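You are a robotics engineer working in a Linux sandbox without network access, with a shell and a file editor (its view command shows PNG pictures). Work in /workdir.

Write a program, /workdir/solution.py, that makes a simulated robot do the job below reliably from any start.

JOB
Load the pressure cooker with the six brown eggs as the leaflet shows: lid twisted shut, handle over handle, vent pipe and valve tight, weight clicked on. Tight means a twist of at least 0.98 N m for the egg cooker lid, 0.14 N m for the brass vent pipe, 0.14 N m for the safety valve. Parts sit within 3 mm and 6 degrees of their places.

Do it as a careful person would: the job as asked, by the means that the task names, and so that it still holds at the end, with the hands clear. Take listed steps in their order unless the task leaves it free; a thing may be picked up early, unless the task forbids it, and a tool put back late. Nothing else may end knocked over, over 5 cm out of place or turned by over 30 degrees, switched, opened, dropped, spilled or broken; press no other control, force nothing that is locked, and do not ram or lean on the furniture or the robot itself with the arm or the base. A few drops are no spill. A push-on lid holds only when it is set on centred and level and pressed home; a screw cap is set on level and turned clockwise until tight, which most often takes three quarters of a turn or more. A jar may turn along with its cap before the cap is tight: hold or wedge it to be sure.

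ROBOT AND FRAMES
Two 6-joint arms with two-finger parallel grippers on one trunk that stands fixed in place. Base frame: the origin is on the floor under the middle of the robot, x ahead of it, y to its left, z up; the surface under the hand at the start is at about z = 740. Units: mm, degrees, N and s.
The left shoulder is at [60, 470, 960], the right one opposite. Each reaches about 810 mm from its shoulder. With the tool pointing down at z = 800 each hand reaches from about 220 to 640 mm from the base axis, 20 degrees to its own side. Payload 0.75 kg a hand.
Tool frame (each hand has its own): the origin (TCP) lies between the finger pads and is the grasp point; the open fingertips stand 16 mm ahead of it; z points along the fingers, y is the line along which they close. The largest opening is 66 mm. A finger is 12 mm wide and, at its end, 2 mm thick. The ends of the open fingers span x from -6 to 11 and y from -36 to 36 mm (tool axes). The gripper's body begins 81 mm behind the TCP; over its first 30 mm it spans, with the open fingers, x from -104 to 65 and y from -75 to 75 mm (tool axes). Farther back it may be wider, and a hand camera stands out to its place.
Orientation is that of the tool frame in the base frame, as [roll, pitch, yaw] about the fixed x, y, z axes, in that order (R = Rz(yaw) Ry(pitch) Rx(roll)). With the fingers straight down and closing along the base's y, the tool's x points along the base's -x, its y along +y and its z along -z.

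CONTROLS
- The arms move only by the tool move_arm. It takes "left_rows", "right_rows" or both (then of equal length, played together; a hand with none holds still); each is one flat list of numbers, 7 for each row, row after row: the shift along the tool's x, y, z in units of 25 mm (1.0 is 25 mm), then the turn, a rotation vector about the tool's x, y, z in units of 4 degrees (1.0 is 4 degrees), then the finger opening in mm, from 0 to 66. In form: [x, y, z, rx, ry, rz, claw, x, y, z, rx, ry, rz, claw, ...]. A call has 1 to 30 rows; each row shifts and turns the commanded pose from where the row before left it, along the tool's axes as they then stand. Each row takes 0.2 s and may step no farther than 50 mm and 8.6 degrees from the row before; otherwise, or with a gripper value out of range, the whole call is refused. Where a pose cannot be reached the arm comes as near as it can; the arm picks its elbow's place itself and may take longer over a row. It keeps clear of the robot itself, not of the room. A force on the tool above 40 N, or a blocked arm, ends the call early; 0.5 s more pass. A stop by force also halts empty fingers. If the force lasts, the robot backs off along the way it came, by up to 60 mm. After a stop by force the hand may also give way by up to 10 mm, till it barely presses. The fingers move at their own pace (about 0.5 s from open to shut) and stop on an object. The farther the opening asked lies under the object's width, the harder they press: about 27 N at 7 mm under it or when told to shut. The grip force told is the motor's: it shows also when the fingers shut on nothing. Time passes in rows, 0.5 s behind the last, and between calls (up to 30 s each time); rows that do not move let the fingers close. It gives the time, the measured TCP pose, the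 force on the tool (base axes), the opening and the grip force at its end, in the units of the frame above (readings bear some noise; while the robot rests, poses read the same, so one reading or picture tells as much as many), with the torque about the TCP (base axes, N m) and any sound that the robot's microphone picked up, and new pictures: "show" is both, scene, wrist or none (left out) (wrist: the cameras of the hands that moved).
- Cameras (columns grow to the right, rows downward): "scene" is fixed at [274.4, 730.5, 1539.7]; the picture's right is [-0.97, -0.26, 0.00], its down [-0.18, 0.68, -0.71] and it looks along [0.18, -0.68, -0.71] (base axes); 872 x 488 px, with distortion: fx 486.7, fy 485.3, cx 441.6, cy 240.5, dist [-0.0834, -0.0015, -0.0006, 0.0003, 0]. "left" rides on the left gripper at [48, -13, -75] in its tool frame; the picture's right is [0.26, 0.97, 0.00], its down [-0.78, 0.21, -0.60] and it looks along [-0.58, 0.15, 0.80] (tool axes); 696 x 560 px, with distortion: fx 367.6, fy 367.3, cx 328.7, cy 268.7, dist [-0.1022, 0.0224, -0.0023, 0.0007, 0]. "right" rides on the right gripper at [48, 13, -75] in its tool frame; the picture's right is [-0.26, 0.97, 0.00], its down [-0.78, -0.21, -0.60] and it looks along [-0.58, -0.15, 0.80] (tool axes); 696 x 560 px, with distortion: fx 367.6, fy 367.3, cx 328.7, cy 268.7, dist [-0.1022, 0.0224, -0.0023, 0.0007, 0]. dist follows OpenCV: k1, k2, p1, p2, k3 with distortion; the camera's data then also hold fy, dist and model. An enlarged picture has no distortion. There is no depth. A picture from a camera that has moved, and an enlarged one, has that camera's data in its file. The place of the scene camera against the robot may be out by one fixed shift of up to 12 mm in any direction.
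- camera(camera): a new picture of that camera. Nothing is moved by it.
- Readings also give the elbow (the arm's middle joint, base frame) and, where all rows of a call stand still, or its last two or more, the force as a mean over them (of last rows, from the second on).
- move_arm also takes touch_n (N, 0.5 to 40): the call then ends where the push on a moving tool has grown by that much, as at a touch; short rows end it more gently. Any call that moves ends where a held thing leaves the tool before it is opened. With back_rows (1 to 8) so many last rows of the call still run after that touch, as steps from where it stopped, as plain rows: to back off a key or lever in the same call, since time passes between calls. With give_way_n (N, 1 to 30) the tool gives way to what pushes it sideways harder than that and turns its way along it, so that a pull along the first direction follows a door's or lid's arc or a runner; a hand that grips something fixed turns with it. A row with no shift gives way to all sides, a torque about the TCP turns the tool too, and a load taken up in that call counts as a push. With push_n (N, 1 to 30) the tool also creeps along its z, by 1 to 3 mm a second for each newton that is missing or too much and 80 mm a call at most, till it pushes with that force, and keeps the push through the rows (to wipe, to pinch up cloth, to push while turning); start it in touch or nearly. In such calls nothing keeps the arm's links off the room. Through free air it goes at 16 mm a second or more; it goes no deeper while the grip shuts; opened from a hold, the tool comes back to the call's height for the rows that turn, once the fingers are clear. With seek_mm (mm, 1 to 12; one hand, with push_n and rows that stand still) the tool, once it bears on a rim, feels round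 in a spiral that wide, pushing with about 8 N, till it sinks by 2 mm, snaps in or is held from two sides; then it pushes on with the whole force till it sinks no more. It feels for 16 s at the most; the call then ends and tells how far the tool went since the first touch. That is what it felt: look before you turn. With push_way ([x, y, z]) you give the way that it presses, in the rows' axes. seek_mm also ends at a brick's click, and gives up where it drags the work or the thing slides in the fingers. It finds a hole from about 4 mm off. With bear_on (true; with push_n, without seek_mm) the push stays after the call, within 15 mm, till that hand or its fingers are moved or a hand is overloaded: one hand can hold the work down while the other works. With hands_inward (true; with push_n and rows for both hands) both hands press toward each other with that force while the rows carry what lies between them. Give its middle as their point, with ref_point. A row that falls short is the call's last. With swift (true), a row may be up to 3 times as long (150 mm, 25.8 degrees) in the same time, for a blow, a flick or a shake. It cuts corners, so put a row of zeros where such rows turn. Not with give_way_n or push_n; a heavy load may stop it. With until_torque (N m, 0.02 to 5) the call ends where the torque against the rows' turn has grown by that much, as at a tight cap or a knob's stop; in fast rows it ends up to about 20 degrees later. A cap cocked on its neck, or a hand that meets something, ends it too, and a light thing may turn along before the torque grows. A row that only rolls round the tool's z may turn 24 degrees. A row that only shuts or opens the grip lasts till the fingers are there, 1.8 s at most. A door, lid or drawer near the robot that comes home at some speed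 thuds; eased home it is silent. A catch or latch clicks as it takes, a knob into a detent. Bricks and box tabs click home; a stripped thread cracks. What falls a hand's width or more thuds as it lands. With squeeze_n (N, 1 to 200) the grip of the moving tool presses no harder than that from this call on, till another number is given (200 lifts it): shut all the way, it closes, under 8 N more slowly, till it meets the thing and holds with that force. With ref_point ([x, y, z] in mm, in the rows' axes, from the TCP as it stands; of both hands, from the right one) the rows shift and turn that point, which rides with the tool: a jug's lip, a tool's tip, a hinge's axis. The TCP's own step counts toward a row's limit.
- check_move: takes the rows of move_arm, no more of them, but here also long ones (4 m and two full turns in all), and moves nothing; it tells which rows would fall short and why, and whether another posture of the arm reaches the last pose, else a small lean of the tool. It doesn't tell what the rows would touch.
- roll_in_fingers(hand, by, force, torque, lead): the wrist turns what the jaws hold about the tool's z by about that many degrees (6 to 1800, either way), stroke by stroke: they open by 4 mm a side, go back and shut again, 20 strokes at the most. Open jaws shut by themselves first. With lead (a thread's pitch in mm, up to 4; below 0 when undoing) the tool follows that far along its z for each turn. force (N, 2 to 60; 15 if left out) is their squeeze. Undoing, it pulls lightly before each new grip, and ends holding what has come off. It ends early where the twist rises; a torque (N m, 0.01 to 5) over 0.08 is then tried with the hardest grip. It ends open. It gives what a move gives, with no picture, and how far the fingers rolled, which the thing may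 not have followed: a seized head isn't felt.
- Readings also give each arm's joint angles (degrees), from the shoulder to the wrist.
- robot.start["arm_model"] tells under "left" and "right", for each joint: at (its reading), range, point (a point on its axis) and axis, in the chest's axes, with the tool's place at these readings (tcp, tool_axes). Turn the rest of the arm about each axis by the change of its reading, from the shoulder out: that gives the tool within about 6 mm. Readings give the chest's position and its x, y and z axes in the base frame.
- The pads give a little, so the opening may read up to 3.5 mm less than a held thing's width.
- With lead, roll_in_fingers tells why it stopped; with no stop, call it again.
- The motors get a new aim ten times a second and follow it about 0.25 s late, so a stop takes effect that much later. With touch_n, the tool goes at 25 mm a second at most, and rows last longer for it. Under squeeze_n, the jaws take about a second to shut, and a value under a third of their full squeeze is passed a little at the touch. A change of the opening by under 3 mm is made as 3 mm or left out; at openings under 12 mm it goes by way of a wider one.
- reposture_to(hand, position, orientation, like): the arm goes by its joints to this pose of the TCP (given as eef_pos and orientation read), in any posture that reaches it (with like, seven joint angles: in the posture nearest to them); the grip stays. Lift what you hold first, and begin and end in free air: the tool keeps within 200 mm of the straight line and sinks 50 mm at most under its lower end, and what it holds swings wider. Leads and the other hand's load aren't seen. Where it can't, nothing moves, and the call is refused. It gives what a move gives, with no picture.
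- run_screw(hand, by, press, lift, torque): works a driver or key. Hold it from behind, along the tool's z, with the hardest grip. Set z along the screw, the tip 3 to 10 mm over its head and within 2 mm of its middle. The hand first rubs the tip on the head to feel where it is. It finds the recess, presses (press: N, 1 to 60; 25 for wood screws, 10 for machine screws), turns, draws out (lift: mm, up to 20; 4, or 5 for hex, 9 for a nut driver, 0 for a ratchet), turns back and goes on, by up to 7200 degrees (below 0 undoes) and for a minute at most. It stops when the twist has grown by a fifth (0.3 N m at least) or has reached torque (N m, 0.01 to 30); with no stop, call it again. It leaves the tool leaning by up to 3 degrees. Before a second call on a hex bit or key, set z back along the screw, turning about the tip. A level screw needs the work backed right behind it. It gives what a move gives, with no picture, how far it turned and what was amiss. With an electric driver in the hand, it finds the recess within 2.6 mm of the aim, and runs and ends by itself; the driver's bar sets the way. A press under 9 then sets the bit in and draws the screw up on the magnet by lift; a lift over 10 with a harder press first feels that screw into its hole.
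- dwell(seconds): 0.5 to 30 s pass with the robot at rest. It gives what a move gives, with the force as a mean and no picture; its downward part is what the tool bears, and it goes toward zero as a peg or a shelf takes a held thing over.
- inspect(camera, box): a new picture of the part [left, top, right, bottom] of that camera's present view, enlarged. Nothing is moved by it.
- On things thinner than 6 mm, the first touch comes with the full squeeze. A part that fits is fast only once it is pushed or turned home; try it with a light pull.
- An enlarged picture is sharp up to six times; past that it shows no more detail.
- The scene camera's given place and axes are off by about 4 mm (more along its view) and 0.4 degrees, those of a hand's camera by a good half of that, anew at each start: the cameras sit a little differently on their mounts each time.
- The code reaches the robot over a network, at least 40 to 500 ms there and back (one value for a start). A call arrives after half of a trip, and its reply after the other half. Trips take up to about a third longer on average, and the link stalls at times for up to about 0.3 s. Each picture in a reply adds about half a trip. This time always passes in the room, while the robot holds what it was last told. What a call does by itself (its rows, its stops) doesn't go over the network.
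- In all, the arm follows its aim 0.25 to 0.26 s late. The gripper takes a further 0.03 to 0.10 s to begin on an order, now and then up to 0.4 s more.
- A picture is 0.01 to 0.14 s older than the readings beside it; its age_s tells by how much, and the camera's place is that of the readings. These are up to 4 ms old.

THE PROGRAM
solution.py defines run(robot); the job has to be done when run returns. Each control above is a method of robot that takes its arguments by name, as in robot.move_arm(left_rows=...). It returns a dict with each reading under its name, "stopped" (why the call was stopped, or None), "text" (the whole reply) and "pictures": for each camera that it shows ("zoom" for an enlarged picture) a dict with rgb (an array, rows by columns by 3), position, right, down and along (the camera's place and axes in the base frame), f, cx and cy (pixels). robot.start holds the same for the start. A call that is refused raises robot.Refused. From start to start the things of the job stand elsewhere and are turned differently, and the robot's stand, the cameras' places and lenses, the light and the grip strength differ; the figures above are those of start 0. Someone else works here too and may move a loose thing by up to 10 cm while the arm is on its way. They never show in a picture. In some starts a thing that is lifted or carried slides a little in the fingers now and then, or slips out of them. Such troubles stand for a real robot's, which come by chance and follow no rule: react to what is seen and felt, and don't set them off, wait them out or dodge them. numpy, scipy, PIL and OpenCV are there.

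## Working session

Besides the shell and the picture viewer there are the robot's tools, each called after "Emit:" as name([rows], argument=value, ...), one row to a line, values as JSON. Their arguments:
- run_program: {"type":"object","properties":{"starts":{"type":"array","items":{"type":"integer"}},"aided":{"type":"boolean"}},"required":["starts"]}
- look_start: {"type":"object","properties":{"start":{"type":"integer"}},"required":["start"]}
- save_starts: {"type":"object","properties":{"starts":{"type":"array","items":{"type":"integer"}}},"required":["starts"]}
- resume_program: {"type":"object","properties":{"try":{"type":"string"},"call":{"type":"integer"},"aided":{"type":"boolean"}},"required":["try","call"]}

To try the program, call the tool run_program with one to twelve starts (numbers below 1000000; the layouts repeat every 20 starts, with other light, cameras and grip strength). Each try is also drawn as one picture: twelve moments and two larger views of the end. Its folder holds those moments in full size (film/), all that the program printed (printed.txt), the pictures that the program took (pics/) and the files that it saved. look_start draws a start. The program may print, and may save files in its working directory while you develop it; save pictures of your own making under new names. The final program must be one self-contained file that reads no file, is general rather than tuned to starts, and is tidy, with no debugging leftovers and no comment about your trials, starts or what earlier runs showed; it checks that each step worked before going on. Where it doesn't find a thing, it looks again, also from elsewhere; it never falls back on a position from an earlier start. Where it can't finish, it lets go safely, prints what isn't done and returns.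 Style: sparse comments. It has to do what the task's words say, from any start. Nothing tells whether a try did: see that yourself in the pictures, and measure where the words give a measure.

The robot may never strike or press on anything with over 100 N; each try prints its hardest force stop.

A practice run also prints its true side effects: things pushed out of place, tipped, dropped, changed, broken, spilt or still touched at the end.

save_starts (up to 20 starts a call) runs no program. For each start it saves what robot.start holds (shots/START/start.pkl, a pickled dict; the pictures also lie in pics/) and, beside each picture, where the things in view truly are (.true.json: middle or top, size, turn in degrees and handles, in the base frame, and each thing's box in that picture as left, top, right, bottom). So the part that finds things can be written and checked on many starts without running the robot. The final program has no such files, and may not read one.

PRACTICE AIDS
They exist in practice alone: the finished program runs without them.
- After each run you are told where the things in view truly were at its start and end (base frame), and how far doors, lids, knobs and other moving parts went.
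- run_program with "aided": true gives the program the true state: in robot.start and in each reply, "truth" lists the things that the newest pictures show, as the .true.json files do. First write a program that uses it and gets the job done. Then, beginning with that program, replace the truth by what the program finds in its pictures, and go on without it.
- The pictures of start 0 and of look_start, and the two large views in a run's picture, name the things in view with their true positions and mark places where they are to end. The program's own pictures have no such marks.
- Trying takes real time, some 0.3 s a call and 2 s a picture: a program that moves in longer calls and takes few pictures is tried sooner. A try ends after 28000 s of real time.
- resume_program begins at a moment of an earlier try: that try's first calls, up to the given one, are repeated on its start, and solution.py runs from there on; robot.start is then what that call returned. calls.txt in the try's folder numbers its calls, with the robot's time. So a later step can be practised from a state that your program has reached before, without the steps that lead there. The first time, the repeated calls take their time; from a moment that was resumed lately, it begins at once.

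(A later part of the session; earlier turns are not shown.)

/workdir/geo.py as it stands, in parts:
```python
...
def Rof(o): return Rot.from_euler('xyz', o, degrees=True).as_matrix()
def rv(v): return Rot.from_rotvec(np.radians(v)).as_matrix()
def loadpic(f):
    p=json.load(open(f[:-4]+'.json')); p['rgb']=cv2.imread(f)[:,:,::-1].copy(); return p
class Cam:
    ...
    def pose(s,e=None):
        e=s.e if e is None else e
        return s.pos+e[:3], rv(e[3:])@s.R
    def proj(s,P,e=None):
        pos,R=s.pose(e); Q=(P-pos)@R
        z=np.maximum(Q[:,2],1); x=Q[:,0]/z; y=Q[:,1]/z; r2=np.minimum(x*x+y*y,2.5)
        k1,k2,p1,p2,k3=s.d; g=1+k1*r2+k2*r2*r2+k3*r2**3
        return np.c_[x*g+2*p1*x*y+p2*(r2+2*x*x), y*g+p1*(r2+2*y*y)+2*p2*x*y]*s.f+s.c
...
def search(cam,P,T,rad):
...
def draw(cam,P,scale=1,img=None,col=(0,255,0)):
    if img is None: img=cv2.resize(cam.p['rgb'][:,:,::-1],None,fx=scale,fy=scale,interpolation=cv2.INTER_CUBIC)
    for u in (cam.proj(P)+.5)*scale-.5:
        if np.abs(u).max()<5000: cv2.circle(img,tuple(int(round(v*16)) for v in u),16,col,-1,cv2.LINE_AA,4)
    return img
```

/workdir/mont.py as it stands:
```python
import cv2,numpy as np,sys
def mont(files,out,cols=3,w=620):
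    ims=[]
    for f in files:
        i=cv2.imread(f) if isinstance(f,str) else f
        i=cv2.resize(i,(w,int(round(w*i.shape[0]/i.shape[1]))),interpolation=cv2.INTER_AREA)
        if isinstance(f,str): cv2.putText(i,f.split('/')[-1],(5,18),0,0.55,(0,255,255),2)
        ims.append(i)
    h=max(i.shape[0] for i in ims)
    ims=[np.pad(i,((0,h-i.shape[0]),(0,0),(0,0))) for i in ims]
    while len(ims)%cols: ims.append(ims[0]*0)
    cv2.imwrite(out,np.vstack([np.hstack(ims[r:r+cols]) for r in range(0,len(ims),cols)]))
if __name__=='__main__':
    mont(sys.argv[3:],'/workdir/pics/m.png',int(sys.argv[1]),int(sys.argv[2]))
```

View /workdir/pics/m.png

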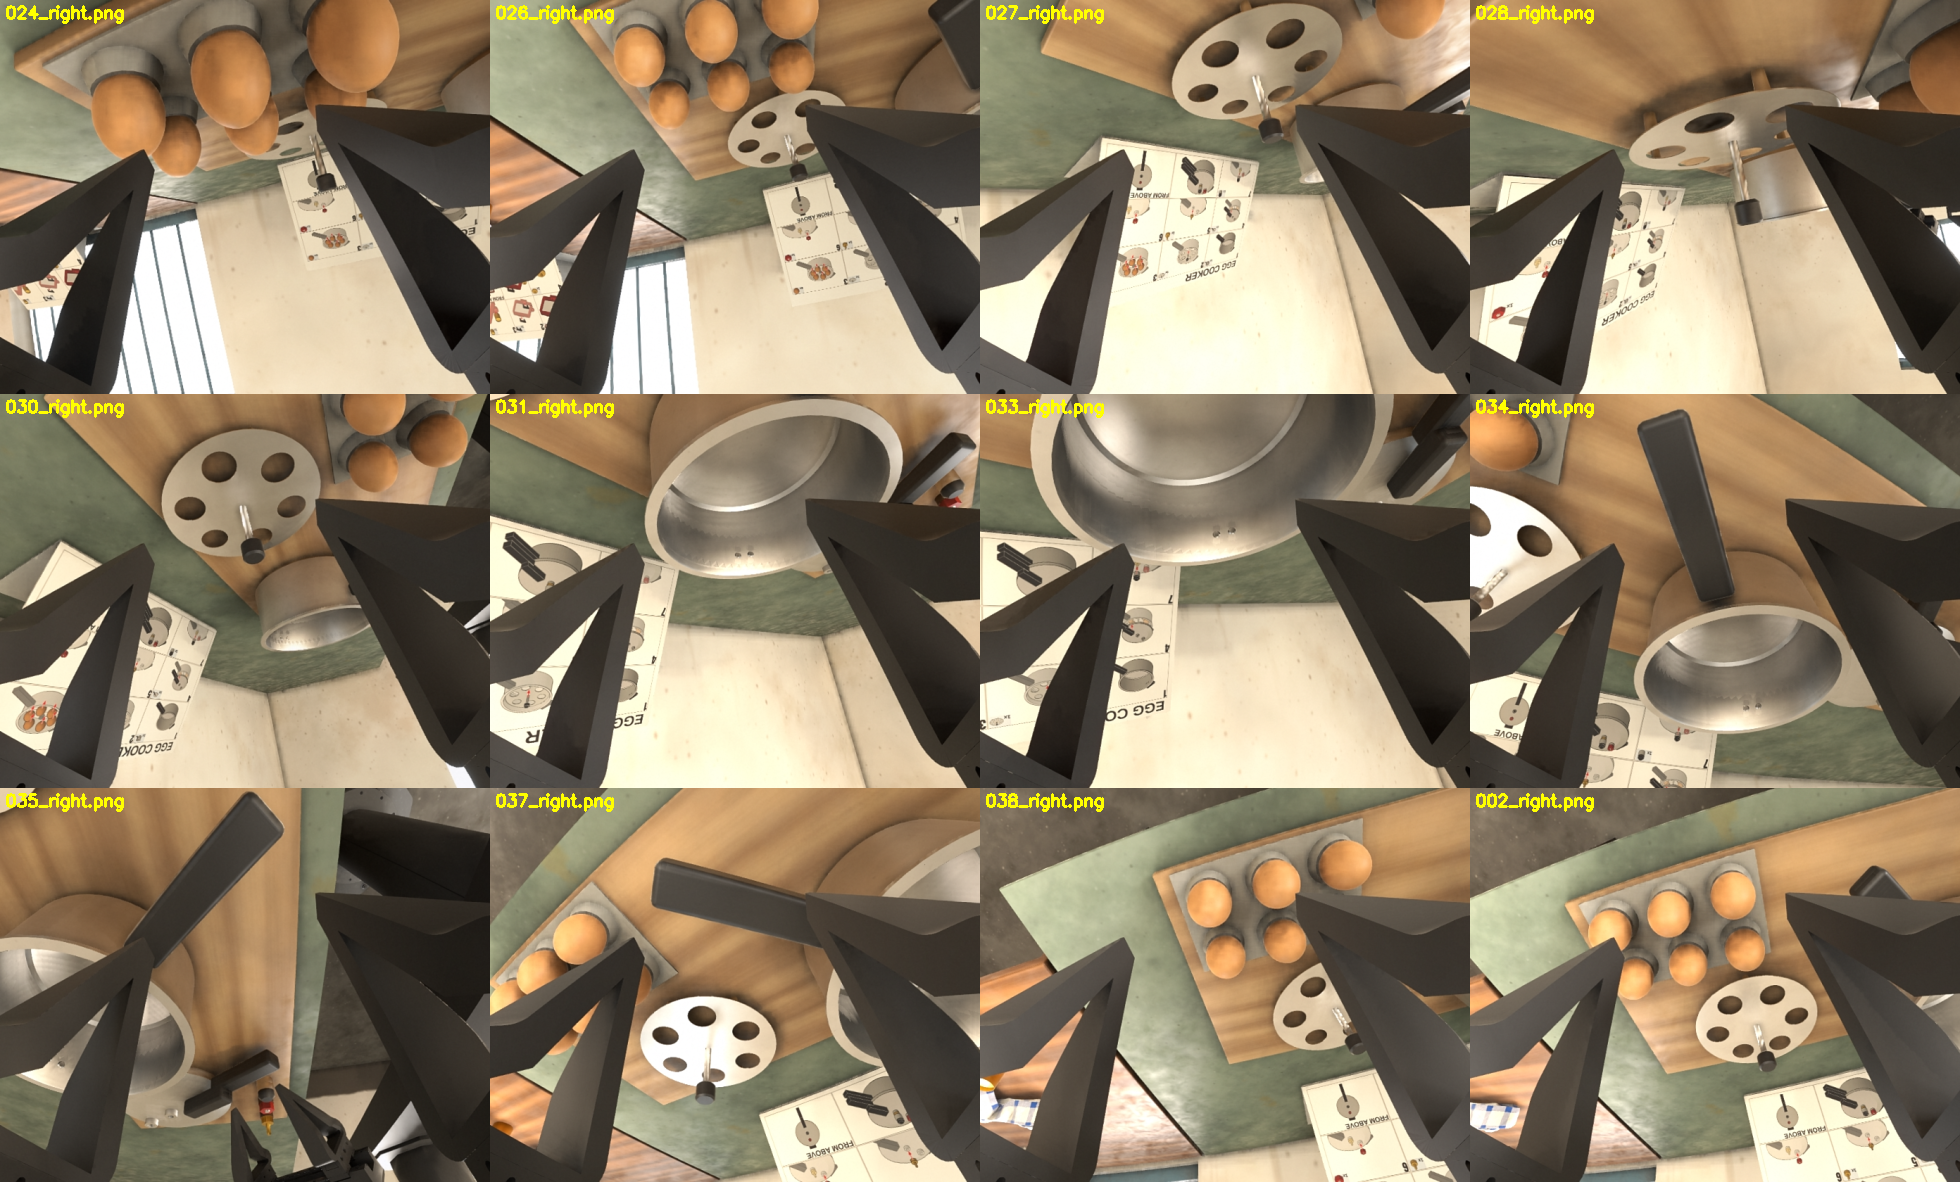

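```bash
cd /workdir; cat > ba.py <<'EOF'
from geo import *
from scipy.spatial import ConvexHull
import glob,sys
from mont import mont
def lathe(prof,c=(0,0),n=48,ph=0):
    a=np.arange(n)*2*np.pi/n+ph
    return np.vstack([np.c_[c[0]+r*np.cos(a),c[1]+r*np.sin(a),np.full(n,z,float)] for r,z in prof])
DIRS=np.array([[np.cos(a)*np.cos(b),np.sin(a)*np.cos(b),np.sin(b)] for a in np.radians([0,30,60,90]) for b in np.radians([0,30,60])]+[[0,0,1]])
def rbox(x0,x1,hw,z0,z1,r):
    c=np.array([(x0+x1)/2,0,(z0+z1)/2]); h=np.array([(x1-x0)/2,hw,(z1-z0)/2])-r
    return np.vstack([c+np.array([a,b,d])*(h+r*DIRS) for a in (1,-1) for b in (1,-1) for d in (1,-1)])
G=dict(rk_z=20,rk_R=88,rk_h=17,rk_H=60,kn_r=10,kn_z0=73,kn_z1=90,kn_rr=2,
 pt_Ro=102,pt_Ri=92,pt_fl=4,pt_Rb=95,pt_x=550,pt_y=-15,ph_x0=95,ph_x1=232,ph_w=13,ph_z0=70,ph_z1=88,hr=3,pe_x1=121,pe_w=28,pe_z0=76,pe_z1=88,
 ld_R=108,ld_sk=14,ld_r1=60,ld_z1=24,ld_z2=28,ld_x=550,ld_y=270,b1_r=10,b1_z=38,b1_h=4,b2_x=-58,b2_r=11,b2_z=35,b2_h=5,
 lh_x0=45,lh_x1=125,lh_w=13,lh_z0=34,lh_z1=54,lg_x0=108,lg_x1=225,lg_w=13,lg_z0=16,lg_z1=36,
 eg_r=21.5,eg_h=28,eg_z=33,eg_k=0.0,pp_r=12,pp_z0=16,pp_z1=26,ps_r=4,vv_r=13.5,vv_z0=12,vv_z1=26,vp_r=4,wt_r=14,wt_z0=24,wt_z1=28,wt_r2=9,st_r=13,
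 ty_x0=340,ty_x1=465,ty_y0=-435,ty_y1=-235,ty_z=3,bd=0)
def place(V,x,y,yaw): return V@rv([0,0,yaw]).T+[x,y,752]
def build(g):
    S=[]  # (name, kind, verts): kind s solid with outline, o occluder only, r ring, l line loop
    def add(n,k,V,x,y,yaw): S.append((n,k,place(V,x,y,yaw)))
    g=type('g',(),g)
    at=(570,-275,30)
    add('rk','s',lathe([(g.rk_R,g.rk_z),(g.rk_R,g.rk_z-2)],n=96),*at)
    for a in np.radians(np.arange(6)*60): add('rk_h','r',lathe([(g.rk_h,g.rk_z+.05)],(g.rk_H*np.cos(a),g.rk_H*np.sin(a)),32),*at)
    add('kn','s',lathe([(g.kn_r-g.kn_rr,g.kn_z1),(g.kn_r,g.kn_z1-g.kn_rr),(g.kn_r,g.kn_z0)]),*at)
    add('stem','o',lathe([(5,20),(5,72)],n=8),*at)
    at=(g.pt_x,g.pt_y,220)
    add('pt_rim','s',lathe([(g.pt_Ro,100),(g.pt_Ro,100-g.pt_fl)],n=96),*at)
    add('pt_in','r',lathe([(g.pt_Ri,100.05)],n=96),*at)
    add('pt_body','s',lathe([(g.pt_Rb,96),(g.pt_Rb,4),(g.pt_Rb-3,0)],n=96),*at)
    add('ph','s',rbox(g.ph_x0,g.ph_x1,g.ph_w,g.ph_z0,g.ph_z1,g.hr),*at)
    add('pe','s',rbox(-g.pe_x1,-93,g.pe_w,g.pe_z0,g.pe_z1,g.hr),*at)
    at=(g.ld_x,g.ld_y,215)
    add('ld','s',lathe([(g.ld_R,0),(g.ld_R,g.ld_sk),(g.ld_r1,g.ld_z1),(20,g.ld_z2)],n=96),*at)
    add('b1','r',lathe([(g.b1_r,g.b1_z)]),*at); add('b1h','r',lathe([(g.b1_h,g.b1_z)]),*at)
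    add('b2','r',lathe([(g.b2_r,g.b2_z)],(g.b2_x,0)),*at); add('b2h','r',lathe([(g.b2_h,g.b2_z)],(g.b2_x,0)),*at)
    add('lh','s',rbox(g.lh_x0,g.lh_x1,g.lh_w,g.lh_z0,g.lh_z1,g.hr),*at)
    add('lg','s',rbox(g.lg_x0,g.lg_x1,g.lg_w,g.lg_z0,g.lg_z1,g.hr),*at)
    t=np.linspace(-1.5,1.5,25)
    E=lathe(list(zip(g.eg_r*np.cos(t)*(1-g.eg_k*np.sin(t)),g.eg_z+g.eg_h*np.sin(t))),n=40)
    for x in (433,371):
        for y in (-270,-335,-400): add('egg','s',E,x,y,0); add('cup','o',lathe([(24,2),(21,18)],n=16),x,y,0)
    add('pp','s',lathe([(g.pp_r,g.pp_z0),(g.pp_r,g.pp_z1)]),380,370,0); add('ps','s',lathe([(g.ps_r,g.pp_z1),(g.ps_r,45),(g.ps_r-1,46)]),380,370,0)
    add('vv','s',lathe([(g.vv_r,g.vv_z0),(g.vv_r,g.vv_z1)],n=6),380,305,-90); add('vp','r',lathe([(g.vp_r,28)]),380,305,0)
    add('wt','s',lathe([(g.wt_r,g.wt_z0),(g.wt_r,g.wt_z1),(g.wt_r2,36)]),380,240,0)
    add('ty','r',np.array([[g.ty_x0,g.ty_y0,g.ty_z],[g.ty_x1,g.ty_y0,g.ty_z],[g.ty_x1,g.ty_y1,g.ty_z],[g.ty_x0,g.ty_y1,g.ty_z]],float),0,0,0)
    add('bd','s',rbox(335,665,430,-12,0,2),0,-20,0)
    return S
def planes(V):
    e=ConvexHull(V).equations; _,i=np.unique(e.round(2),axis=0,return_index=True); return e[i]
def hidden(A,eye,P):
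    a=A[:,:3]@eye+A[:,3]+.25; b=(P-eye)@A[:,:3].T
    with np.errstate(all='ignore'): t=-a/b
    return np.maximum(np.where(b<0,t,-9).max(1),0)<np.minimum(np.where(b>0,t,9).min(1),1)
def samples(S,PL,cam,step=7):
    eye,R=cam.pose(); out=[]
    for k,(n,kind,V) in enumerate(S):
        if kind=='o': continue
        if kind=='s' and n!='bd':
            w=V.mean(0)-eye; w/=np.linalg.norm(w); a=np.cross(w,[.3,.5,.1]); a/=np.linalg.norm(a); b=np.cross(w,a); D=V-eye
            if (D@w).min()<5: continue
            h=cv2.convexHull((np.c_[D@a,D@b]/(D@w)[:,None]*1000).astype(np.float32),returnPoints=False).ravel()
        elif n=='bd':
            D=V-eye; h=cv2.convexHull((D[:,:2]/D[:,2:]*1000).astype(np.float32),returnPoints=False).ravel()
        else: h=np.arange(len(V))
        j=np.roll(h,-1); e=V[j]-V[h]; m=(V[j]+V[h])/2-eye
        L=np.linalg.norm(np.cross(e,m),axis=1)/(m*m).sum(1)*cam.f[0]; c=np.r_[0,np.cumsum(L)]
        s=np.arange(0,c[-1],step if n!='bd' else 15); i=np.searchsorted(c,s,'right')-1; t=(s-c[i])/L[i]
        P=V[h[i]]+e[i]*t[:,None]; T=e[i]/np.linalg.norm(e[i],axis=1)[:,None]
        Q=(P-eye)@R; ok=(Q[:,2]>10)&(np.hypot(Q[:,0],Q[:,1])<1.45*Q[:,2])
        for k2,A in PL.items():
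            if k2!=k and ok.any() and not (n in('b1','b1h','b2','b2h') and S[k2][0]=='ld'): ok[ok]&=~hidden(A,eye,P[ok])
        if n=='pt_body': ok&=P[:,2]<842
        if n in('lh',): ok&=P[:,2]>752+38
        if n in('lg',): ok&=np.hypot(P[:,0]-550,P[:,1]-270)>130
        out.append((k,h[i][ok],j[i][ok],t[ok],P[ok],T[ok]))
    return out
FM={'right':[[(0,330),(222,215),(240,250),(190,560),(0,560)],[(455,155),(696,180),(696,560),(610,510),(458,205)]]}
FM['left']=[[(657-x,y) for x,y in p] for p in FM['right']]; FM['left'][0]=[(696,350),(436,205),(418,240),(470,560),(696,560)]; FM['left'][1]=[(212,145),(0,160),(0,520),(40,505),(210,195)]
def load():
    C=[]
    for f in sorted(glob.glob('runs/005_start0/pics/*.png')+glob.glob('runs/006_start2/pics/*.png')):
        side=f[:-4].split('_')[-1]
        if side=='scene' or any(f.endswith('start2/pics/%03d_left.png'%i) for i in (19,21,22,23)): continue
        c=Cam(loadpic(f)); c.name=f; m=np.zeros(c.img.shape[:2],np.uint8)
        for p in FM[side]: cv2.fillPoly(m,[np.array(p)],1)
        c.mask=cv2.dilate(m,np.ones((25,25),np.uint8)); C.append(c)
    return C
def grad(cam,P,n):
    u=cam.proj(P); return u,np.stack([((cam.proj(P+d*.05)-u)*n).sum(1)/.05 for d in np.eye(3)],1)
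def coarse(cam,P,T):
    gx=cv2.Sobel(cv2.GaussianBlur(cam.img,(0,0),1.5),-1,1,0)/8; gy=cv2.Sobel(cv2.GaussianBlur(cam.img,(0,0),1.5),-1,0,1)/8
    best=(-1,)
    H,W=cam.mask.shape; _,R=cam.pose()
    for a in np.arange(-4,4.1,.4):
      for b in np.arange(-4,4.1,.4):
        for c in (-3,-1.5,0,1.5,3):
            e=np.r_[0,0,0,R@[a,b,c]]; u=cam.proj(P,e); ui=np.clip(u.round().astype(int),0,[W-1,H-1]); 
            if best[0]<0: t=cam.proj(P+.2*T,e)-u; t/=np.linalg.norm(t,axis=1)[:,None]
            s=(np.minimum(np.linalg.norm(gx[ui[:,1],ui[:,0]]*t[:,1:]-gy[ui[:,1],ui[:,0]]*t[:,:1],axis=1),6)*(cam.mask[ui[:,1],ui[:,0]]==0)*(np.abs(u-ui).max(1)<1)).sum()
            if s>best[0]: best=(s,e)
    cam.e=best[1]
def solve(C,G,free,rads,sig=3):
    G0=dict(G)
    for rad in rads:
        S=build(G); PL={k:planes(V if len(V)<300 else V[::3]) for k,(n,kind,V) in enumerate(S) if kind in 'so' and n!='bd'}
        dS=[[(b[2]-a[2])/.05 for a,b in zip(S,build({**G,f:G[f]+.05}))] for f in free]
        N=len(free)+6*len(C); H=np.zeros((N,N)); b=np.zeros(N); rs=[]
        for ci,c in enumerate(C):
            sm=samples(S,PL,c); P=np.vstack([s[4] for s in sm]); T=np.vstack([s[5] for s in sm])
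            ue,n,ok=search(c,P,T,rad); u,g=grad(c,P,n); r=((u-ue)*n).sum(1)
            J=np.zeros((len(P),len(free)+6))
            for fi in range(len(free)):
                J[:,fi]=(np.vstack([dS[fi][k][i]*(1-t[:,None])+dS[fi][k][j]*t[:,None] for k,i,j,t,_,_ in sm])*g).sum(1)
            J[:,-6:-3]=-g; J[:,-3:]=-np.radians(np.cross(P-c.pose()[0],g))
            w=ok/(1+(r/(rad/5+.2))**2)**2
            ix=np.r_[np.arange(len(free)),len(free)+6*ci+np.arange(6)]
            H[np.ix_(ix,ix)]+=J.T@(J*w[:,None]); b[ix]+=J.T@(w*r)
            pw=1/np.array([10,10,10,3,3,3.])**2; H[ix[-6:],ix[-6:]]+=pw; b[ix[-6:]]+=pw*c.e
            c.q=(np.abs(r[ok])<1).mean(); c.P=P[ok]; c.good=np.abs(r[ok])<1
        for fi,f in enumerate(free): H[fi,fi]+=1/sig**2*5; b[fi]+=(G[f]-G0[f])/sig**2*5
        d=-np.linalg.solve(H,b)
        for fi,f in enumerate(free): G[f]+=d[fi]
        for ci,c in enumerate(C): c.e=c.e+d[len(free)+6*ci:][:6]
        print(rad,np.mean([c.q for c in C]).round(3),flush=True)
    sd=np.sqrt(np.diag(np.linalg.inv(H)))
    print(' '.join(f'{f}={G[f]:.1f}({sd[i]:.1f})' for i,f in enumerate(free)))
def show(C,idx,w=620,cols=3):
    mont([draw(C[i],C[i].P[~C[i].good],img=draw(C[i],C[i].P[C[i].good]),col=(255,0,255)) for i in idx],'pics/m.png',cols,w)
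if __name__=='__main__':
    C=load(); S=build(G); PL={k:planes(V if len(V)<300 else V[::3]) for k,(n,kind,V) in enumerate(S) if kind in 'so' and n!='bd'}
    for c in C:
        sm=samples(S,PL,c,12); coarse(c,np.vstack([s[4] for s in sm]),np.vstack([s[5] for s in sm]))
    solve(C,G,[],[14,12,10,8,6])
    free=[k for k in G if k not in('bd','st_r','rk_R','ld_R','pt_Ro','ld_r1')]
    solve(C,G,free,[12,10,10,8,8,6,5,4,3])
    pickle.dump((G,{c.name:c.e for c in C}),open('ba.pkl','wb'))
    for i,c in enumerate(C): print(i,c.name[9:].replace('/pics',''),c.e.round(1),round(c.q,2))
EOF
time python3 ba.py
```

```text
14 0.243
12 0.388
10 0.44
8 0.476
6 0.52

12 0.463
10 0.575
10 0.614
8 0.647
8 0.665
6 0.701
5 0.736
4 0.759
3 0.786
rk_z=18.1(0.1) rk_h=16.7(0.0) rk_H=58.0(0.0) kn_r=10.8(0.1) kn_z0=73.0(0.2) kn_z1=90.2(0.3) kn_rr=2.0(0.4) pt_Ri=93.4(0.0) pt_fl=0.3(0.1) pt_Rb=94.1(0.1) pt_x=545.6(0.1) pt_y=-19.6(0.1) ph_x0=93.5(0.6) ph_x1=226.0(0.2) ph_w=13.7(0.1) ph_z0=68.4(0.5) ph_z1=84.5(0.3) hr=3.5(0.3) pe_x1=122.6(0.4) pe_w=27.4(0.4) pe_z0=76.1(0.4) pe_z1=87.6(0.3) ld_sk=11.6(0.1) ld_z1=28.4(0.2) ld_z2=28.0(1.3) ld_x=550.7(0.1) ld_y=269.9(0.1) b1_r=10.9(0.1) b1_z=37.6(0.1) b1_h=4.8(0.1) b2_x=-58.6(0.3) b2_r=10.6(0.2) b2_z=35.4(0.2) b2_h=4.8(0.2) lh_x0=48.1(0.2) lh_x1=127.5(0.4) lh_w=13.2(0.1) lh_z0=34.0(1.3) lh_z1=53.0(0.2) lg_x0=108.0(1.3) lg_x1=224.8(0.3) lg_w=13.2(0.1) lg_z0=12.1(0.3) lg_z1=36.7(0.3) eg_r=21.5(0.0) eg_h=28.1(0.2) eg_z=32.9(0.3) eg_k=0.1(0.0) pp_r=11.8(0.1) pp_z0=13.0(0.2) pp_z1=24.7(0.2) ps_r=4.0(0.1) vv_r=13.9(0.1) vv_z0=12.3(0.2) vv_z1=25.7(0.2) vp_r=4.0(0.1) wt_r=13.8(0.1) wt_z0=23.2(0.3) wt_z1=28.3(0.5) wt_r2=9.5(0.3) ty_x0=339.9(0.1) ty_x1=463.7(0.1) ty_y0=-432.8(0.1) ty_y1=-236.8(0.1) ty_z=2.8(0.1)
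0 start0/000_left.png [-3.2  5.1 13.8 -3.2  3.4  0.2] 0.8
1 start0/000_right.png [ 0.6 -4.9  1.2 -0.7  1.   1.6] 0.96
2 start0/006_right.png [ 0.2 -5.1  1.3 -0.2  1.   1.4] 0.93
3 start0/045_right.png [-0.1 -5.2  1.  -0.2  1.   1.4] 0.99
4 start0/046_right.png [ 0.4 -5.   0.9 -0.2  1.   1.3] 0.95
5 start0/048_right.png [ 0.8 -5.3  2.   0.4  1.   1.5] 0.98
6 start0/049_right.png [ 0.6 -5.1  1.  -0.1  1.   1.3] 0.95
7 start0/050_right.png [ 4.5 -4.3  0.4 -0.1  0.8  1.1] 0.83
8 start0/052_right.png [ 4.1 -5.1  1.  -0.4  0.9  1.4] 0.9
9 start0/053_right.png [ 0.3 -9.4  2.6  0.5  0.3  1. ] 0.68
10 start0/054_right.png [ 0.2 -5.9 -0.  -0.6  1.   1.5] 0.92
11 start0/055_right.png [ 0.3 -4.4  0.8 -0.1  0.9  1.4] 0.92
12 start0/057_left.png [-2.4  5.2  8.4 -4.3  1.2  1.7] 0.78
13 start0/058_left.png [-1.4  4.9  9.9 -4.4  1.1  2.1] 0.83
14 start0/059_left.png [-3.   5.9 -4.4 -3.3 -0.8  2. ] 0.54
15 start0/061_left.png [ 0.5  2.2  8.  -3.7  1.2  3.8] 0.78
16 start0/063_left.png [ 6.1  2.  13.5 -5.3 -0.3 -0.7] 0.56
17 start0/065_left.png [-5.  -5.3  2.  -0.3  1.2  2.1] 0.64
18 start2/000_left.png [-2.  -5.9 -1.9  1.1 -3.  -1.1] 0.9
19 start2/000_right.png [ 2.5 -1.5  3.4  1.5  1.9  0.1] 0.93
20 start2/001_left.png [ 0.7 -2.8  0.1  2.3 -1.9 -2.8] 0.87
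21 start2/002_right.png [ 3.4  0.5  2.7  1.9  1.5 -1.1] 0.95
22 start2/003_left.png [ 0.3  1.5  0.2 -0.8 -0.1 -3.6] 0.6
23 start2/004_left.png [-0.5  0.9 -2.7 -2.4  0.5 -3.8] 0.54
24 start2/005_left.png [-3.2  9.9 -3.5 -0.8 -0.5 -6.5] 0.56
25 start2/006_left.png [-0.3 -1.  -6.   2.9 -0.6 -4.9] 0.49
26 start2/008_left.png [-2.7 -8.1  2.9  1.3 -1.3 -4.1] 0.72
27 start2/010_left.png [ 2.4  1.3  2.9  0.8  1.9 -5.5] 0.61
28 start2/012_left.png [ 4.5 -1.1 -3.9  1.1  0.4 -5.7] 0.73
29 start2/013_left.png [-2.2 -3.6  1.9  3.  -0.2 -3. ] 0.78
30 start2/014_left.png [-7.4 -4.6 -0.2  2.9 -1.  -2.4] 0.64
31 start2/016_left.png [-6.  -3.7 -1.6  3.1 -1.6 -2.7] 0.83
32 start2/017_left.png [-4.8 -2.3 -1.4  2.7 -1.7 -3.6] 0.76
33 start2/018_left.png [-6.4 -5.9  3.8  3.1 -0.8 -3.4] 0.66
34 start2/024_right.png [ 6.1 -1.7  2.7  1.   0.4 -2.8] 0.9
35 start2/026_right.png [ 3.2 -0.1  1.7  1.5  1.4 -1.6] 0.9
36 start2/027_right.png [ 5.   0.4  3.2  1.9 -0.4 -1.3] 0.8
37 start2/028_right.png [ 3.3 -1.1  0.8  2.4 -0.5 -1.6] 0.63
38 start2/030_right.png [ 1.2  2.   0.1  2.3 -0.  -0.8] 0.84
39 start2/031_right.png [-3.5 -3.1 -0.3  4.5 -0.1 -2.1] 0.68
40 start2/033_right.png [-2.5 -0.8  1.   1.7  0.2 -1. ] 0.7
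41 start2/034_right.png [ 3.3  2.   2.2  1.7  1.8 -1. ] 0.84
42 start2/035_right.png [-4.3 -3.1 -1.6  3.5  0.7 -1.2] 0.72
43 start2/037_right.png [ 4.2 -1.7  3.6  1.8  1.9 -0.9] 0.88
44 start2/038_right.png [ 3.9  0.8  1.1  2.2  0.8 -1.2] 0.98
real	0m45.355s
user	1m3.230s
sys	0m0.455s
```

```bash
cd /workdir; cat > ba2.py <<'EOF'
from ba import *
G1,E=pickle.load(open('ba.pkl','rb')); G.update(G1)
G.update(pt_x=545,pt_y=-20,pe_x1=127,ph_x1=225,pt_fl=4,pt_Ri=92,pt_Rb=95,ld_x=550,ld_y=270,ld_z2=30)
C=load()
S=build(G); PL={k:planes(V if len(V)<300 else V[::3]) for k,(n,kind,V) in enumerate(S) if kind in 'so' and n!='bd'}
for c in C:
    if c.name.find('start0')>0: c.e=np.array([.3,-5,1,-.2,1,1.4]) if 'right' in c.name else np.array([-2,5,8,-4,1,2.])
    else: c.e=np.array([3.4,0,2.5,1.9,1,-1.3]) if 'right' in c.name else np.array([-2,-3,0,2.5,-1,-3.])
solve(C,G,[],[20,16,14,12,10,8,6])
free=[k for k in G if k not in('bd','st_r','rk_R','ld_R','ld_r1')]
solve(C,G,free,[8,6,6,5,5,4,4,3,3])
pickle.dump((G,{c.name:c.e for c in C}),open('ba2.pkl','wb'))
for i,c in enumerate(C): print(i,c.name[9:].replace('/pics',''),c.e.round(1),round(c.q,2))
show(C,[9,13,16,24,27,31],640)
EOF
python3 ba2.py
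```

```text
20 0.221
16 0.427
14 0.51
12 0.557
10 0.584
8 0.612
6 0.642

8 0.627
6 0.698
6 0.71
5 0.736
5 0.738
4 0.762
4 0.765
3 0.792
3 0.792
rk_z=17.8(0.1) rk_h=16.7(0.0) rk_H=58.1(0.0) kn_r=10.8(0.1) kn_z0=72.8(0.2) kn_z1=90.1(0.3) kn_rr=2.3(0.3) pt_Ro=101.7(0.1) pt_Ri=93.2(0.1) pt_fl=3.0(0.1) pt_Rb=94.5(0.1) pt_x=545.4(0.1) pt_y=-19.8(0.1) ph_x0=95.3(0.3) ph_x1=224.7(0.1) ph_w=14.1(0.1) ph_z0=69.9(0.5) ph_z1=82.6(0.3) hr=3.6(0.3) pe_x1=125.3(0.5) pe_w=27.8(0.6) pe_z0=77.6(0.4) pe_z1=87.0(0.4) ld_sk=11.4(0.1) ld_z1=29.4(0.2) ld_z2=30.0(1.3) ld_x=550.7(0.1) ld_y=270.1(0.1) b1_r=11.0(0.1) b1_z=37.1(0.1) b1_h=5.1(0.1) b2_x=-58.7(0.2) b2_r=12.0(0.1) b2_z=36.7(0.2) b2_h=5.9(0.2) lh_x0=48.9(0.2) lh_x1=128.9(0.4) lh_w=13.3(0.1) lh_z0=34.0(1.3) lh_z1=52.8(0.2) lg_x0=108.0(1.3) lg_x1=225.1(0.2) lg_w=14.0(0.1) lg_z0=12.1(0.2) lg_z1=35.9(0.2) eg_r=21.5(0.0) eg_h=28.2(0.2) eg_z=32.7(0.3) eg_k=0.1(0.0) pp_r=12.1(0.1) pp_z0=12.7(0.3) pp_z1=23.9(0.2) ps_r=3.8(0.1) vv_r=14.1(0.1) vv_z0=12.0(0.3) vv_z1=25.7(0.2) vp_r=4.0(0.1) wt_r=13.8(0.1) wt_z0=22.9(0.2) wt_z1=28.0(0.5) wt_r2=9.1(0.6) ty_x0=339.9(0.1) ty_x1=463.7(0.1) ty_y0=-432.9(0.1) ty_y1=-236.8(0.1) ty_z=2.5(0.1)
0 start0/000_left.png [-6.6  4.7  8.6 -3.5  2.2  1.1] 0.48
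1 start0/000_right.png [-0.1 -4.9 -0.1 -0.7  0.8  1.6] 0.94
2 start0/006_right.png [ 0.2 -4.8  1.  -0.3  1.   1.4] 0.92
3 start0/045_right.png [-0.5 -4.7  0.4 -0.3  0.9  1.4] 0.95
4 start0/046_right.png [ 0.4 -5.   0.8 -0.1  1.   1.4] 0.94
5 start0/048_right.png [ 0.7 -5.4  1.7  0.5  1.   1.5] 0.97
6 start0/049_right.png [ 0.6 -5.   0.7 -0.2  1.   1.3] 0.94
7 start0/050_right.png [ 4.5 -4.5  0.2 -0.1  0.8  1.1] 0.86
8 start0/052_right.png [ 2.6 -5.7 -0.2 -0.4  0.6  1.5] 0.88
9 start0/053_right.png [ 3.  -6.  -0.4 -0.6  0.9  1.5] 0.9
10 start0/054_right.png [ 0.1 -5.8 -0.5 -0.7  0.9  1.6] 0.91
11 start0/055_right.png [ 0.2 -4.1  0.5 -0.2  0.9  1.4] 0.94
12 start0/057_left.png [-1.9  5.4  8.3 -4.3  1.3  1.8] 0.83
13 start0/058_left.png [-1.3  5.1  9.8 -4.4  1.1  2.1] 0.92
14 start0/059_left.png [ 0.4  1.9  7.7 -3.9  1.1  3.3] 0.91
15 start0/061_left.png [ 0.6  1.8  7.4 -3.5  1.1  3.8] 0.84
16 start0/063_left.png [ 5.4 -1.1 16.8 -2.9  3.2  2.3] 0.49
17 start0/065_left.png [-1.9  7.1 13.4 -4.4  2.4  0.2] 0.94
18 start2/000_left.png [ -6.  -19.2 -15.7   3.3  -3.8  -1. ] 0.5
19 start2/000_right.png [ 1.9 -2.7  2.7  1.6  1.9  0.2] 0.93
20 start2/001_left.png [-15.8   0.6 -10.    2.6  -4.1  -3.8] 0.73
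21 start2/002_right.png [ 3.3  0.7  2.4  1.9  1.4 -1.1] 0.95
22 start2/003_left.png [-2.4 -5.9 -0.5  2.1 -0.8 -2.1] 0.48
23 start2/004_left.png [-7.3 -7.   0.4  1.9 -0.5 -2.3] 0.51
24 start2/005_left.png [-9.   3.7  7.8  1.4  1.  -6.5] 0.42
25 start2/006_left.png [-9.7  3.9  4.6  0.  -0.3 -5.5] 0.54
26 start2/008_left.png [-7.1 17.1 -4.9 -0.1 -2.6 -6.9] 0.58
27 start2/010_left.png [ 3.  -1.1  1.6  1.3  1.1 -4.5] 0.62
28 start2/012_left.png [ 1.1  1.2 -3.4  1.1  0.6 -4.7] 0.65
29 start2/013_left.png [-3.1 -3.1  1.4  3.  -0.4 -3.1] 0.85
30 start2/014_left.png [-4.  -3.1  0.5  3.  -1.  -3.2] 0.86
31 start2/016_left.png [-5.2 -4.1 -1.6  3.1 -1.6 -3. ] 0.87
32 start2/017_left.png [-5.1 -2.6 -0.6  2.8 -1.7 -3.5] 0.78
33 start2/018_left.png [-5.7 -2.3 -0.7  2.6 -1.4 -3.8] 0.76
34 start2/024_right.png [ 8.6 -4.4 -0.5  3.1  0.4 -1. ] 0.49
35 start2/026_right.png [ 3.2 -0.2  1.4  1.5  1.4 -1.6] 0.9
36 start2/027_right.png [ 4.5  0.9  3.2  1.8 -0.5 -1.4] 0.84
37 start2/028_right.png [ 2.8 -1.4  2.2  2.  -0.8 -1.6] 0.68
38 start2/030_right.png [ 1.2  1.8 -0.3  2.4 -0.  -0.8] 0.86
39 start2/031_right.png [ 2.7  0.3  0.4  2.4  0.9 -0.8] 0.8
40 start2/033_right.png [ 4.5  1.2  3.1  1.6  1.5 -1.1] 0.94
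41 start2/034_right.png [ 3.7  2.3  2.3  1.7  1.9 -1. ] 0.82
42 start2/035_right.png [ 0.3  1.6 -2.2  1.9  1.9 -1. ] 0.83
43 start2/037_right.png [ 4.  -1.6  3.   1.7  1.9 -0.8] 0.88
44 start2/038_right.png [ 3.8  0.9  0.8  2.1  0.8 -1.2] 0.98
```

View /workdir/pics/m.png

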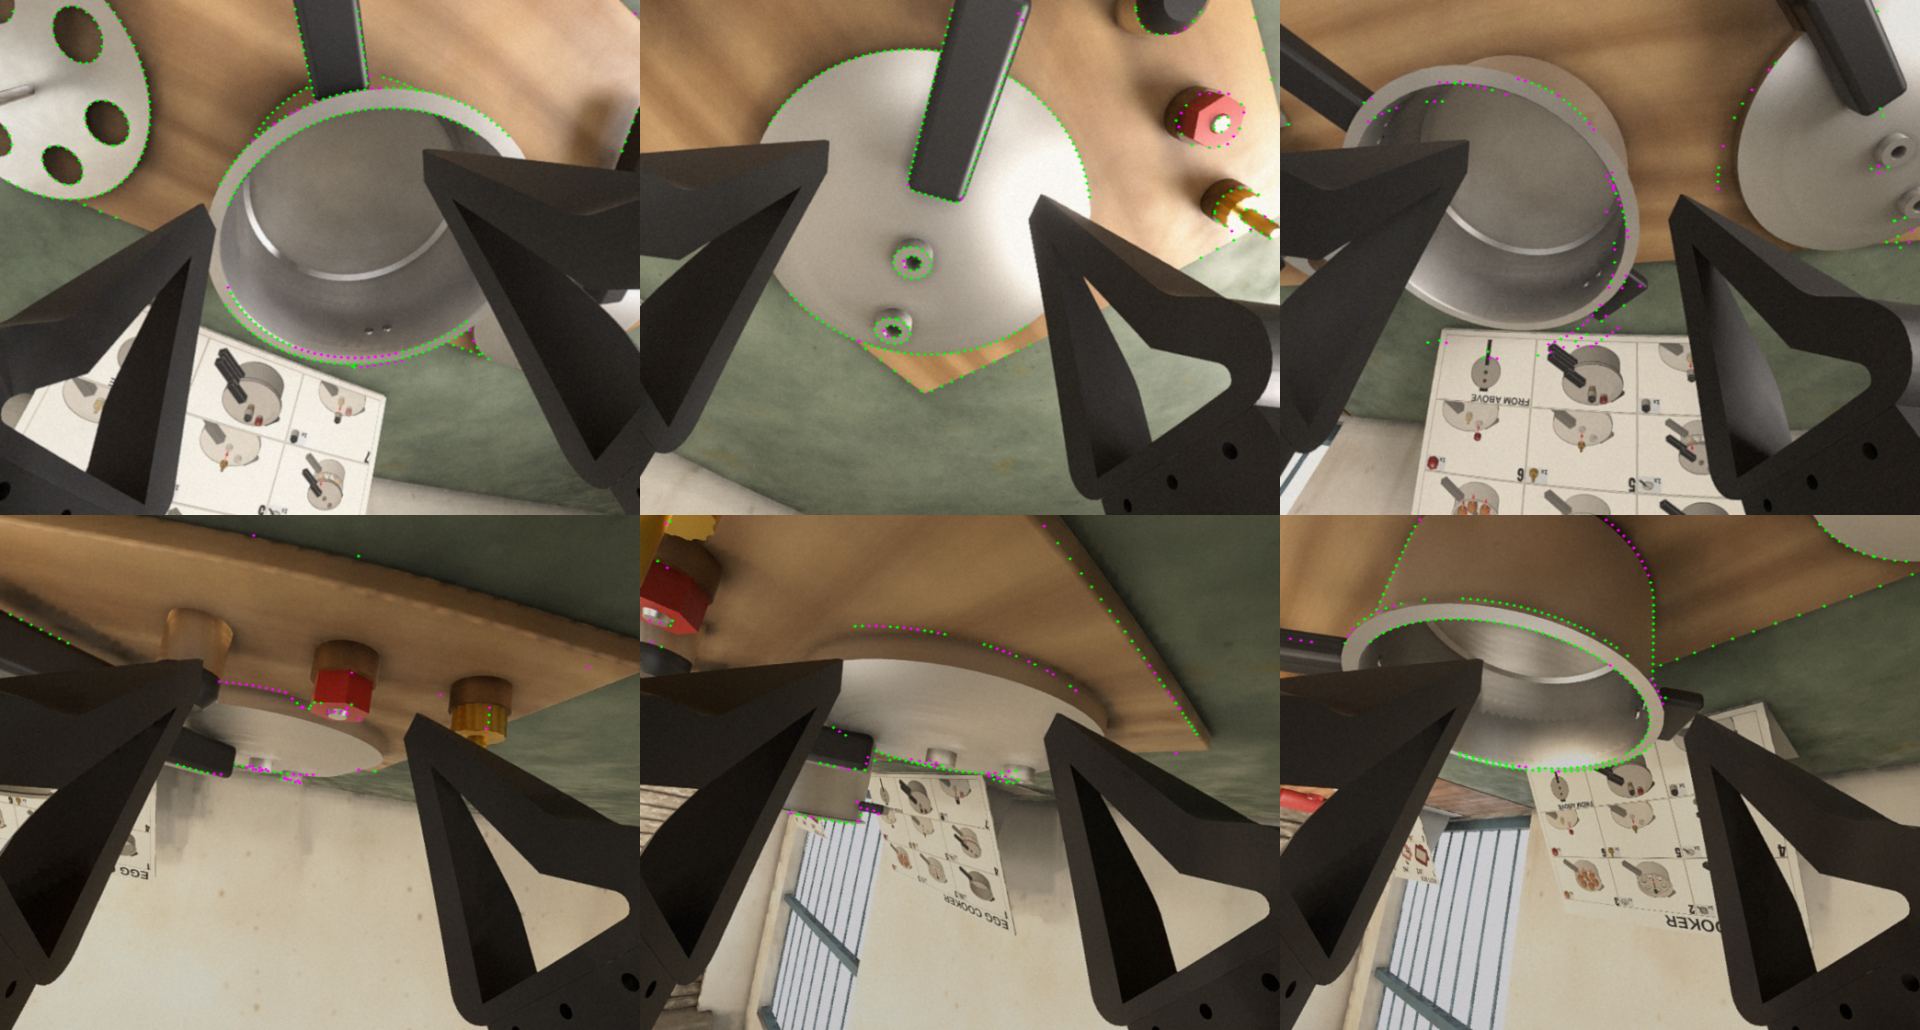

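```bash
cd /workdir
cat > t2.py <<'EOF'
from geo import *
import glob
G,E=pickle.load(open('ba2.pkl','rb'))
good={'005_start0':{'right':[0,6,45,46,48,49,50,52,53,54,55],'left':[57,58,59,61,65]},'006_start2':{'right':[0,2,26,27,30,33,34,37,38],'left':[13,14,16,17]}}
for run,st in (('005_start0',0),('006_start2',2)):
    s0=pickle.load(open(f'shots/{st}/start.pkl','rb')); L=[x[4] for x in pickle.load(open(f'runs/{run}/log.pkl','rb'))]+[s0]
    for side in ('right','left'):
        m=s0['arm_model'][side]; ix=[0,1,3,4,5,6]
        at=np.array(m['at'])[ix]; pt=np.array(m['point'])[ix]+s0['chest position']; ax=np.array(m['axis'])[ix]
        def fk(q):
            R=np.eye(3); t=np.zeros(3); A=[];Pn=[]
            for j in range(6):
                A.append(R@ax[j]); Pn.append(R@pt[j]+t); Rj=rv(ax[j]*(q[j]-at[j])); t=t+R@(pt[j]-Rj@pt[j]); R=R@Rj
            return R@(np.array(m['tcp'])+s0['chest position'])+t, R@np.array(m['tool_axes']).T, np.array(A),np.array(Pn)
        rows=[];ys=[];dev=[]
        for r in L:
            q=np.array(r[side+'_joint angles'])[ix]; p,R,A,Pn=fk(q); Rr=Rof(r[side+'_orientation'])
            dev.append(np.r_[p-r[side+'_eef_pos'],np.degrees(Rot.from_matrix(R@Rr.T).as_rotvec())])
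        print(run,side,'fk dev',np.mean(dev,0).round(2),np.std(dev,0).round(2))
        for n in good[run][side]:
            f=f'runs/{run}/pics/{n:03d}_{side}.png'; pos=np.array(json.load(open(f[:-4]+'.json'))['position'])
            r=min((r for r in L if side in r['pictures']),key=lambda r:np.linalg.norm(r['pictures'][side]['position']-pos))
            q=np.array(r[side+'_joint angles'])[ix]; p,R,A,Pn=fk(q); pc=r['pictures'][side]
            Rr=Rof(r[side+'_orientation'])
            if n in good[run][side][:3]: print('  mount',((pos-r[side+'_eef_pos'])@Rr).round(2),(pc['along']@Rr).round(4),(pc['right']@Rr).round(4))
            J=np.vstack([np.radians(np.cross(A,pos-Pn)).T,A.T])
            M=np.block([[R,np.zeros((3,3))],[np.zeros((3,3)),R]])
            cg=[(Pn[1]+Pn[2])/2,(Pn[2]+Pn[4])/2,(Pn[4]+p)/2]; ms=[.8,.8,.8]
            tau=np.array([sum(np.cross(c-Pn[j],[0,0,-9.8*mm])@A[j]/1000 for c,mm in list(zip(cg,ms))[[0,0,1,1,2,2][j]:]) for j in range(6)])
            rows.append(np.hstack([J,M,J*tau])); ys.append(E[f])
        A_=np.vstack(rows); y=np.concatenate(ys); w=np.tile([1/.7]*3+[1/.15]*3,len(rows))
        for pr in ([1.5]*6+[2]*3+[.3]*3+[1e-3]*6,[1.5]*6+[2]*3+[.3]*3+[.5]*6):
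            x=np.linalg.solve(A_.T@(A_*w[:,None]**2)+np.diag(1/np.array(pr)**2),A_.T@(y*w*w))
            res=(y-A_@x).reshape(-1,6); print('  x',x.round(2).tolist(),'rms',res.std(0).round(2))
EOF
python3 t2.py; python3 -c "
import pickle,numpy as np
for i in range(20):
    s=pickle.load(open(f'/workdir/shots/{i}/start.pkl','rb'))
    from geo import *
    o=[]
    for side in ('left','right'):
        p=s['pictures'][side]; R=Rof(s[side+'_orientation'])
        o+=[((p['position']-s[side+'_eef_pos'])@R).round(0),(p['along']@R).round(2),p['f'],p['cx'],p['cy'],p['rgb'].shape[:2]]
    if i<8: print(i,*o, s['pictures']['scene']['f'])
"
```

```text
005_start0 right fk dev [ 0.05 -0.05 -0.06  0.01 -0.01 -0.02] [0.18 0.23 0.22 0.05 0.05 0.04]
  mount [ 48.74  12.58 -74.42] [-0.5769 -0.1543  0.802 ] [-0.2562  0.9666  0.0017]
  mount [ 48.77  12.43 -74.14] [-0.5772 -0.1522  0.8023] [-0.2551  0.9669 -0.    ]
  mount [ 48.49  12.36 -74.1 ] [-0.5764 -0.1537  0.8026] [-0.2553  0.9669  0.0018]
  x [-0.35, 0.39, -0.6, 0.35, 1.09, -1.79, 0.44, -2.13, 0.39, 0.22, 0.02, -0.03, 0.0, -0.0, 0.0, -0.0, -0.0, -0.0] rms [0.46 0.55 0.51 0.08 0.08 0.07]
  x [-0.35, 0.48, -0.8, 0.35, 1.07, -1.78, 0.49, -2.19, 0.16, 0.21, 0.01, -0.03, 0.0, -0.01, 0.06, -0.05, -0.07, -0.0] rms [0.44 0.55 0.47 0.08 0.09 0.07]
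005_start0 left fk dev [ 0.04  0.01 -0.32 -0.   -0.01 -0.02] [0.18 0.17 0.27 0.05 0.06 0.03]
  mount [ 46.99 -12.06 -75.41] [-0.5769  0.1517  0.8025] [0.2558 0.9666 0.0011]
  mount [ 46.83 -12.34 -75.13] [-0.5761  0.1522  0.8031] [ 2.555e-01  9.668e-01 -1.000e-04]
  mount [ 46.88 -11.95 -75.17] [-0.576   0.1513  0.8033] [2.553e-01 9.669e-01 9.000e-04]
  x [-1.26, -1.17, 0.34, 4.28, -0.22, -0.49, 0.37, 4.55, 0.6, 0.24, 0.38, -0.07, 0.0, 0.0, 0.0, 0.0, 0.0, -0.0] rms [0.83 0.69 0.99 0.06 0.16 0.22]
  x [-1.22, -1.38, -0.31, 4.21, -0.31, -0.42, -0.08, 4.35, 0.86, 0.25, 0.47, -0.06, 0.0, 0.01, 0.27, 0.0, 0.02, -0.0] rms [0.7  0.55 0.82 0.07 0.2  0.2 ]
006_start2 right fk dev [ 0.13  0.04  0.06 -0.01  0.    0.  ] [0.2  0.26 0.27 0.04 0.05 0.05]
  mount [ 47.37  11.63 -74.3 ] [-0.5773 -0.153   0.802 ] [-2.557e-01  9.667e-01  5.000e-04]
  mount [ 47.28  11.55 -74.13] [-0.5771 -0.1531  0.8022] [-2.563e-01  9.665e-01  2.000e-04]
  mount [ 47.75  11.78 -74.54] [-0.5779 -0.1531  0.8016] [-0.256   0.9666  0.    ]
  x [-0.76, -0.03, -0.33, 2.37, 0.44, -0.41, -2.85, -0.72, 1.42, -0.15, 0.12, -0.02, 0.0, 0.0, -0.0, 0.0, -0.0, 0.0] rms [0.39 0.71 0.87 0.1  0.08 0.06]
  x [-0.76, -0.1, 0.4, 2.41, 0.46, -0.43, -2.89, -0.76, 1.41, -0.12, 0.1, -0.02, 0.0, 0.01, -0.22, 0.18, -0.09, -0.0] rms [0.46 0.65 0.85 0.09 0.06 0.06]
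006_start2 left fk dev [ 0.04  0.22  0.03 -0.    0.01  0.01] [0.2  0.2  0.27 0.05 0.05 0.05]
  mount [ 48.66 -12.77 -75.48] [-0.5771  0.1525  0.8023] [ 2.553e-01  9.668e-01 -1.000e-04]
  mount [ 48.56 -12.61 -75.74] [-0.5765  0.1532  0.8026] [ 2.567e-01  9.666e-01 -2.000e-04]
  mount [ 48.17 -12.85 -75.74] [-0.5779  0.1535  0.8015] [ 2.564e-01  9.666e-01 -4.000e-04]
  x [1.16, 0.13, -0.2, -3.14, -0.94, -0.56, -0.99, -2.38, -0.3, -0.27, -0.03, 0.07, 0.0, 0.0, 0.0, -0.0, -0.0, -0.0] rms [0.37 0.53 0.56 0.07 0.05 0.09]
  x [1.16, 0.1, -0.37, -3.13, -0.95, -0.57, -1.02, -2.34, -0.23, -0.27, -0.02, 0.07, 0.0, 0.0, 0.06, -0.08, -0.05, -0.0] rms [0.37 0.54 0.53 0.07 0.06 0.09]
0 [ 47. -12. -75.] [-0.58  0.15  0.8 ] 367.6 328.7 268.7 (560, 696) [ 49.  13. -74.] [-0.58 -0.15  0.8 ] 367.6 328.7 268.7 (560, 696) 486.7
1 [ 47. -13. -75.] [-0.58  0.15  0.8 ] 367.6 328.7 268.7 (560, 696) [ 48.  13. -74.] [-0.58 -0.15  0.8 ] 367.6 328.7 268.7 (560, 696) 555.5
2 [ 48. -12. -75.] [-0.58  0.15  0.8 ] 367.6 328.7 268.7 (560, 696) [ 47.  12. -74.] [-0.58 -0.15  0.8 ] 367.6 328.7 268.7 (560, 696) 557.6
3 [ 46. -12. -75.] [-0.58  0.15  0.8 ] 367.6 328.7 268.7 (560, 696) [ 49.  14. -74.] [-0.58 -0.15  0.8 ] 367.6 328.7 268.7 (560, 696) 542.3
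4 [ 48. -13. -75.] [-0.58  0.15  0.8 ] 367.6 328.7 268.7 (560, 696) [ 47.  12. -75.] [-0.58 -0.15  0.8 ] 367.6 328.7 268.7 (560, 696) 509.7
5 [ 49. -12. -75.] [-0.58  0.15  0.8 ] 367.6 328.7 268.7 (560, 696) [ 47.  12. -74.] [-0.58 -0.15  0.8 ] 367.6 328.7 268.7 (560, 696) 626.7
6 [ 47. -13. -75.] [-0.58  0.15  0.8 ] 367.6 328.7 268.7 (560, 696) [ 49.  14. -74.] [-0.58 -0.15  0.8 ] 367.6 328.7 268.7 (560, 696) 626.7
7 [ 48. -12. -75.] [-0.58  0.15  0.8 ] 367.6 328.7 268.7 (560, 696) [ 48.  12. -74.] [-0.58 -0.15  0.8 ] 367.6 328.7 268.7 (560, 696) 519.4
```

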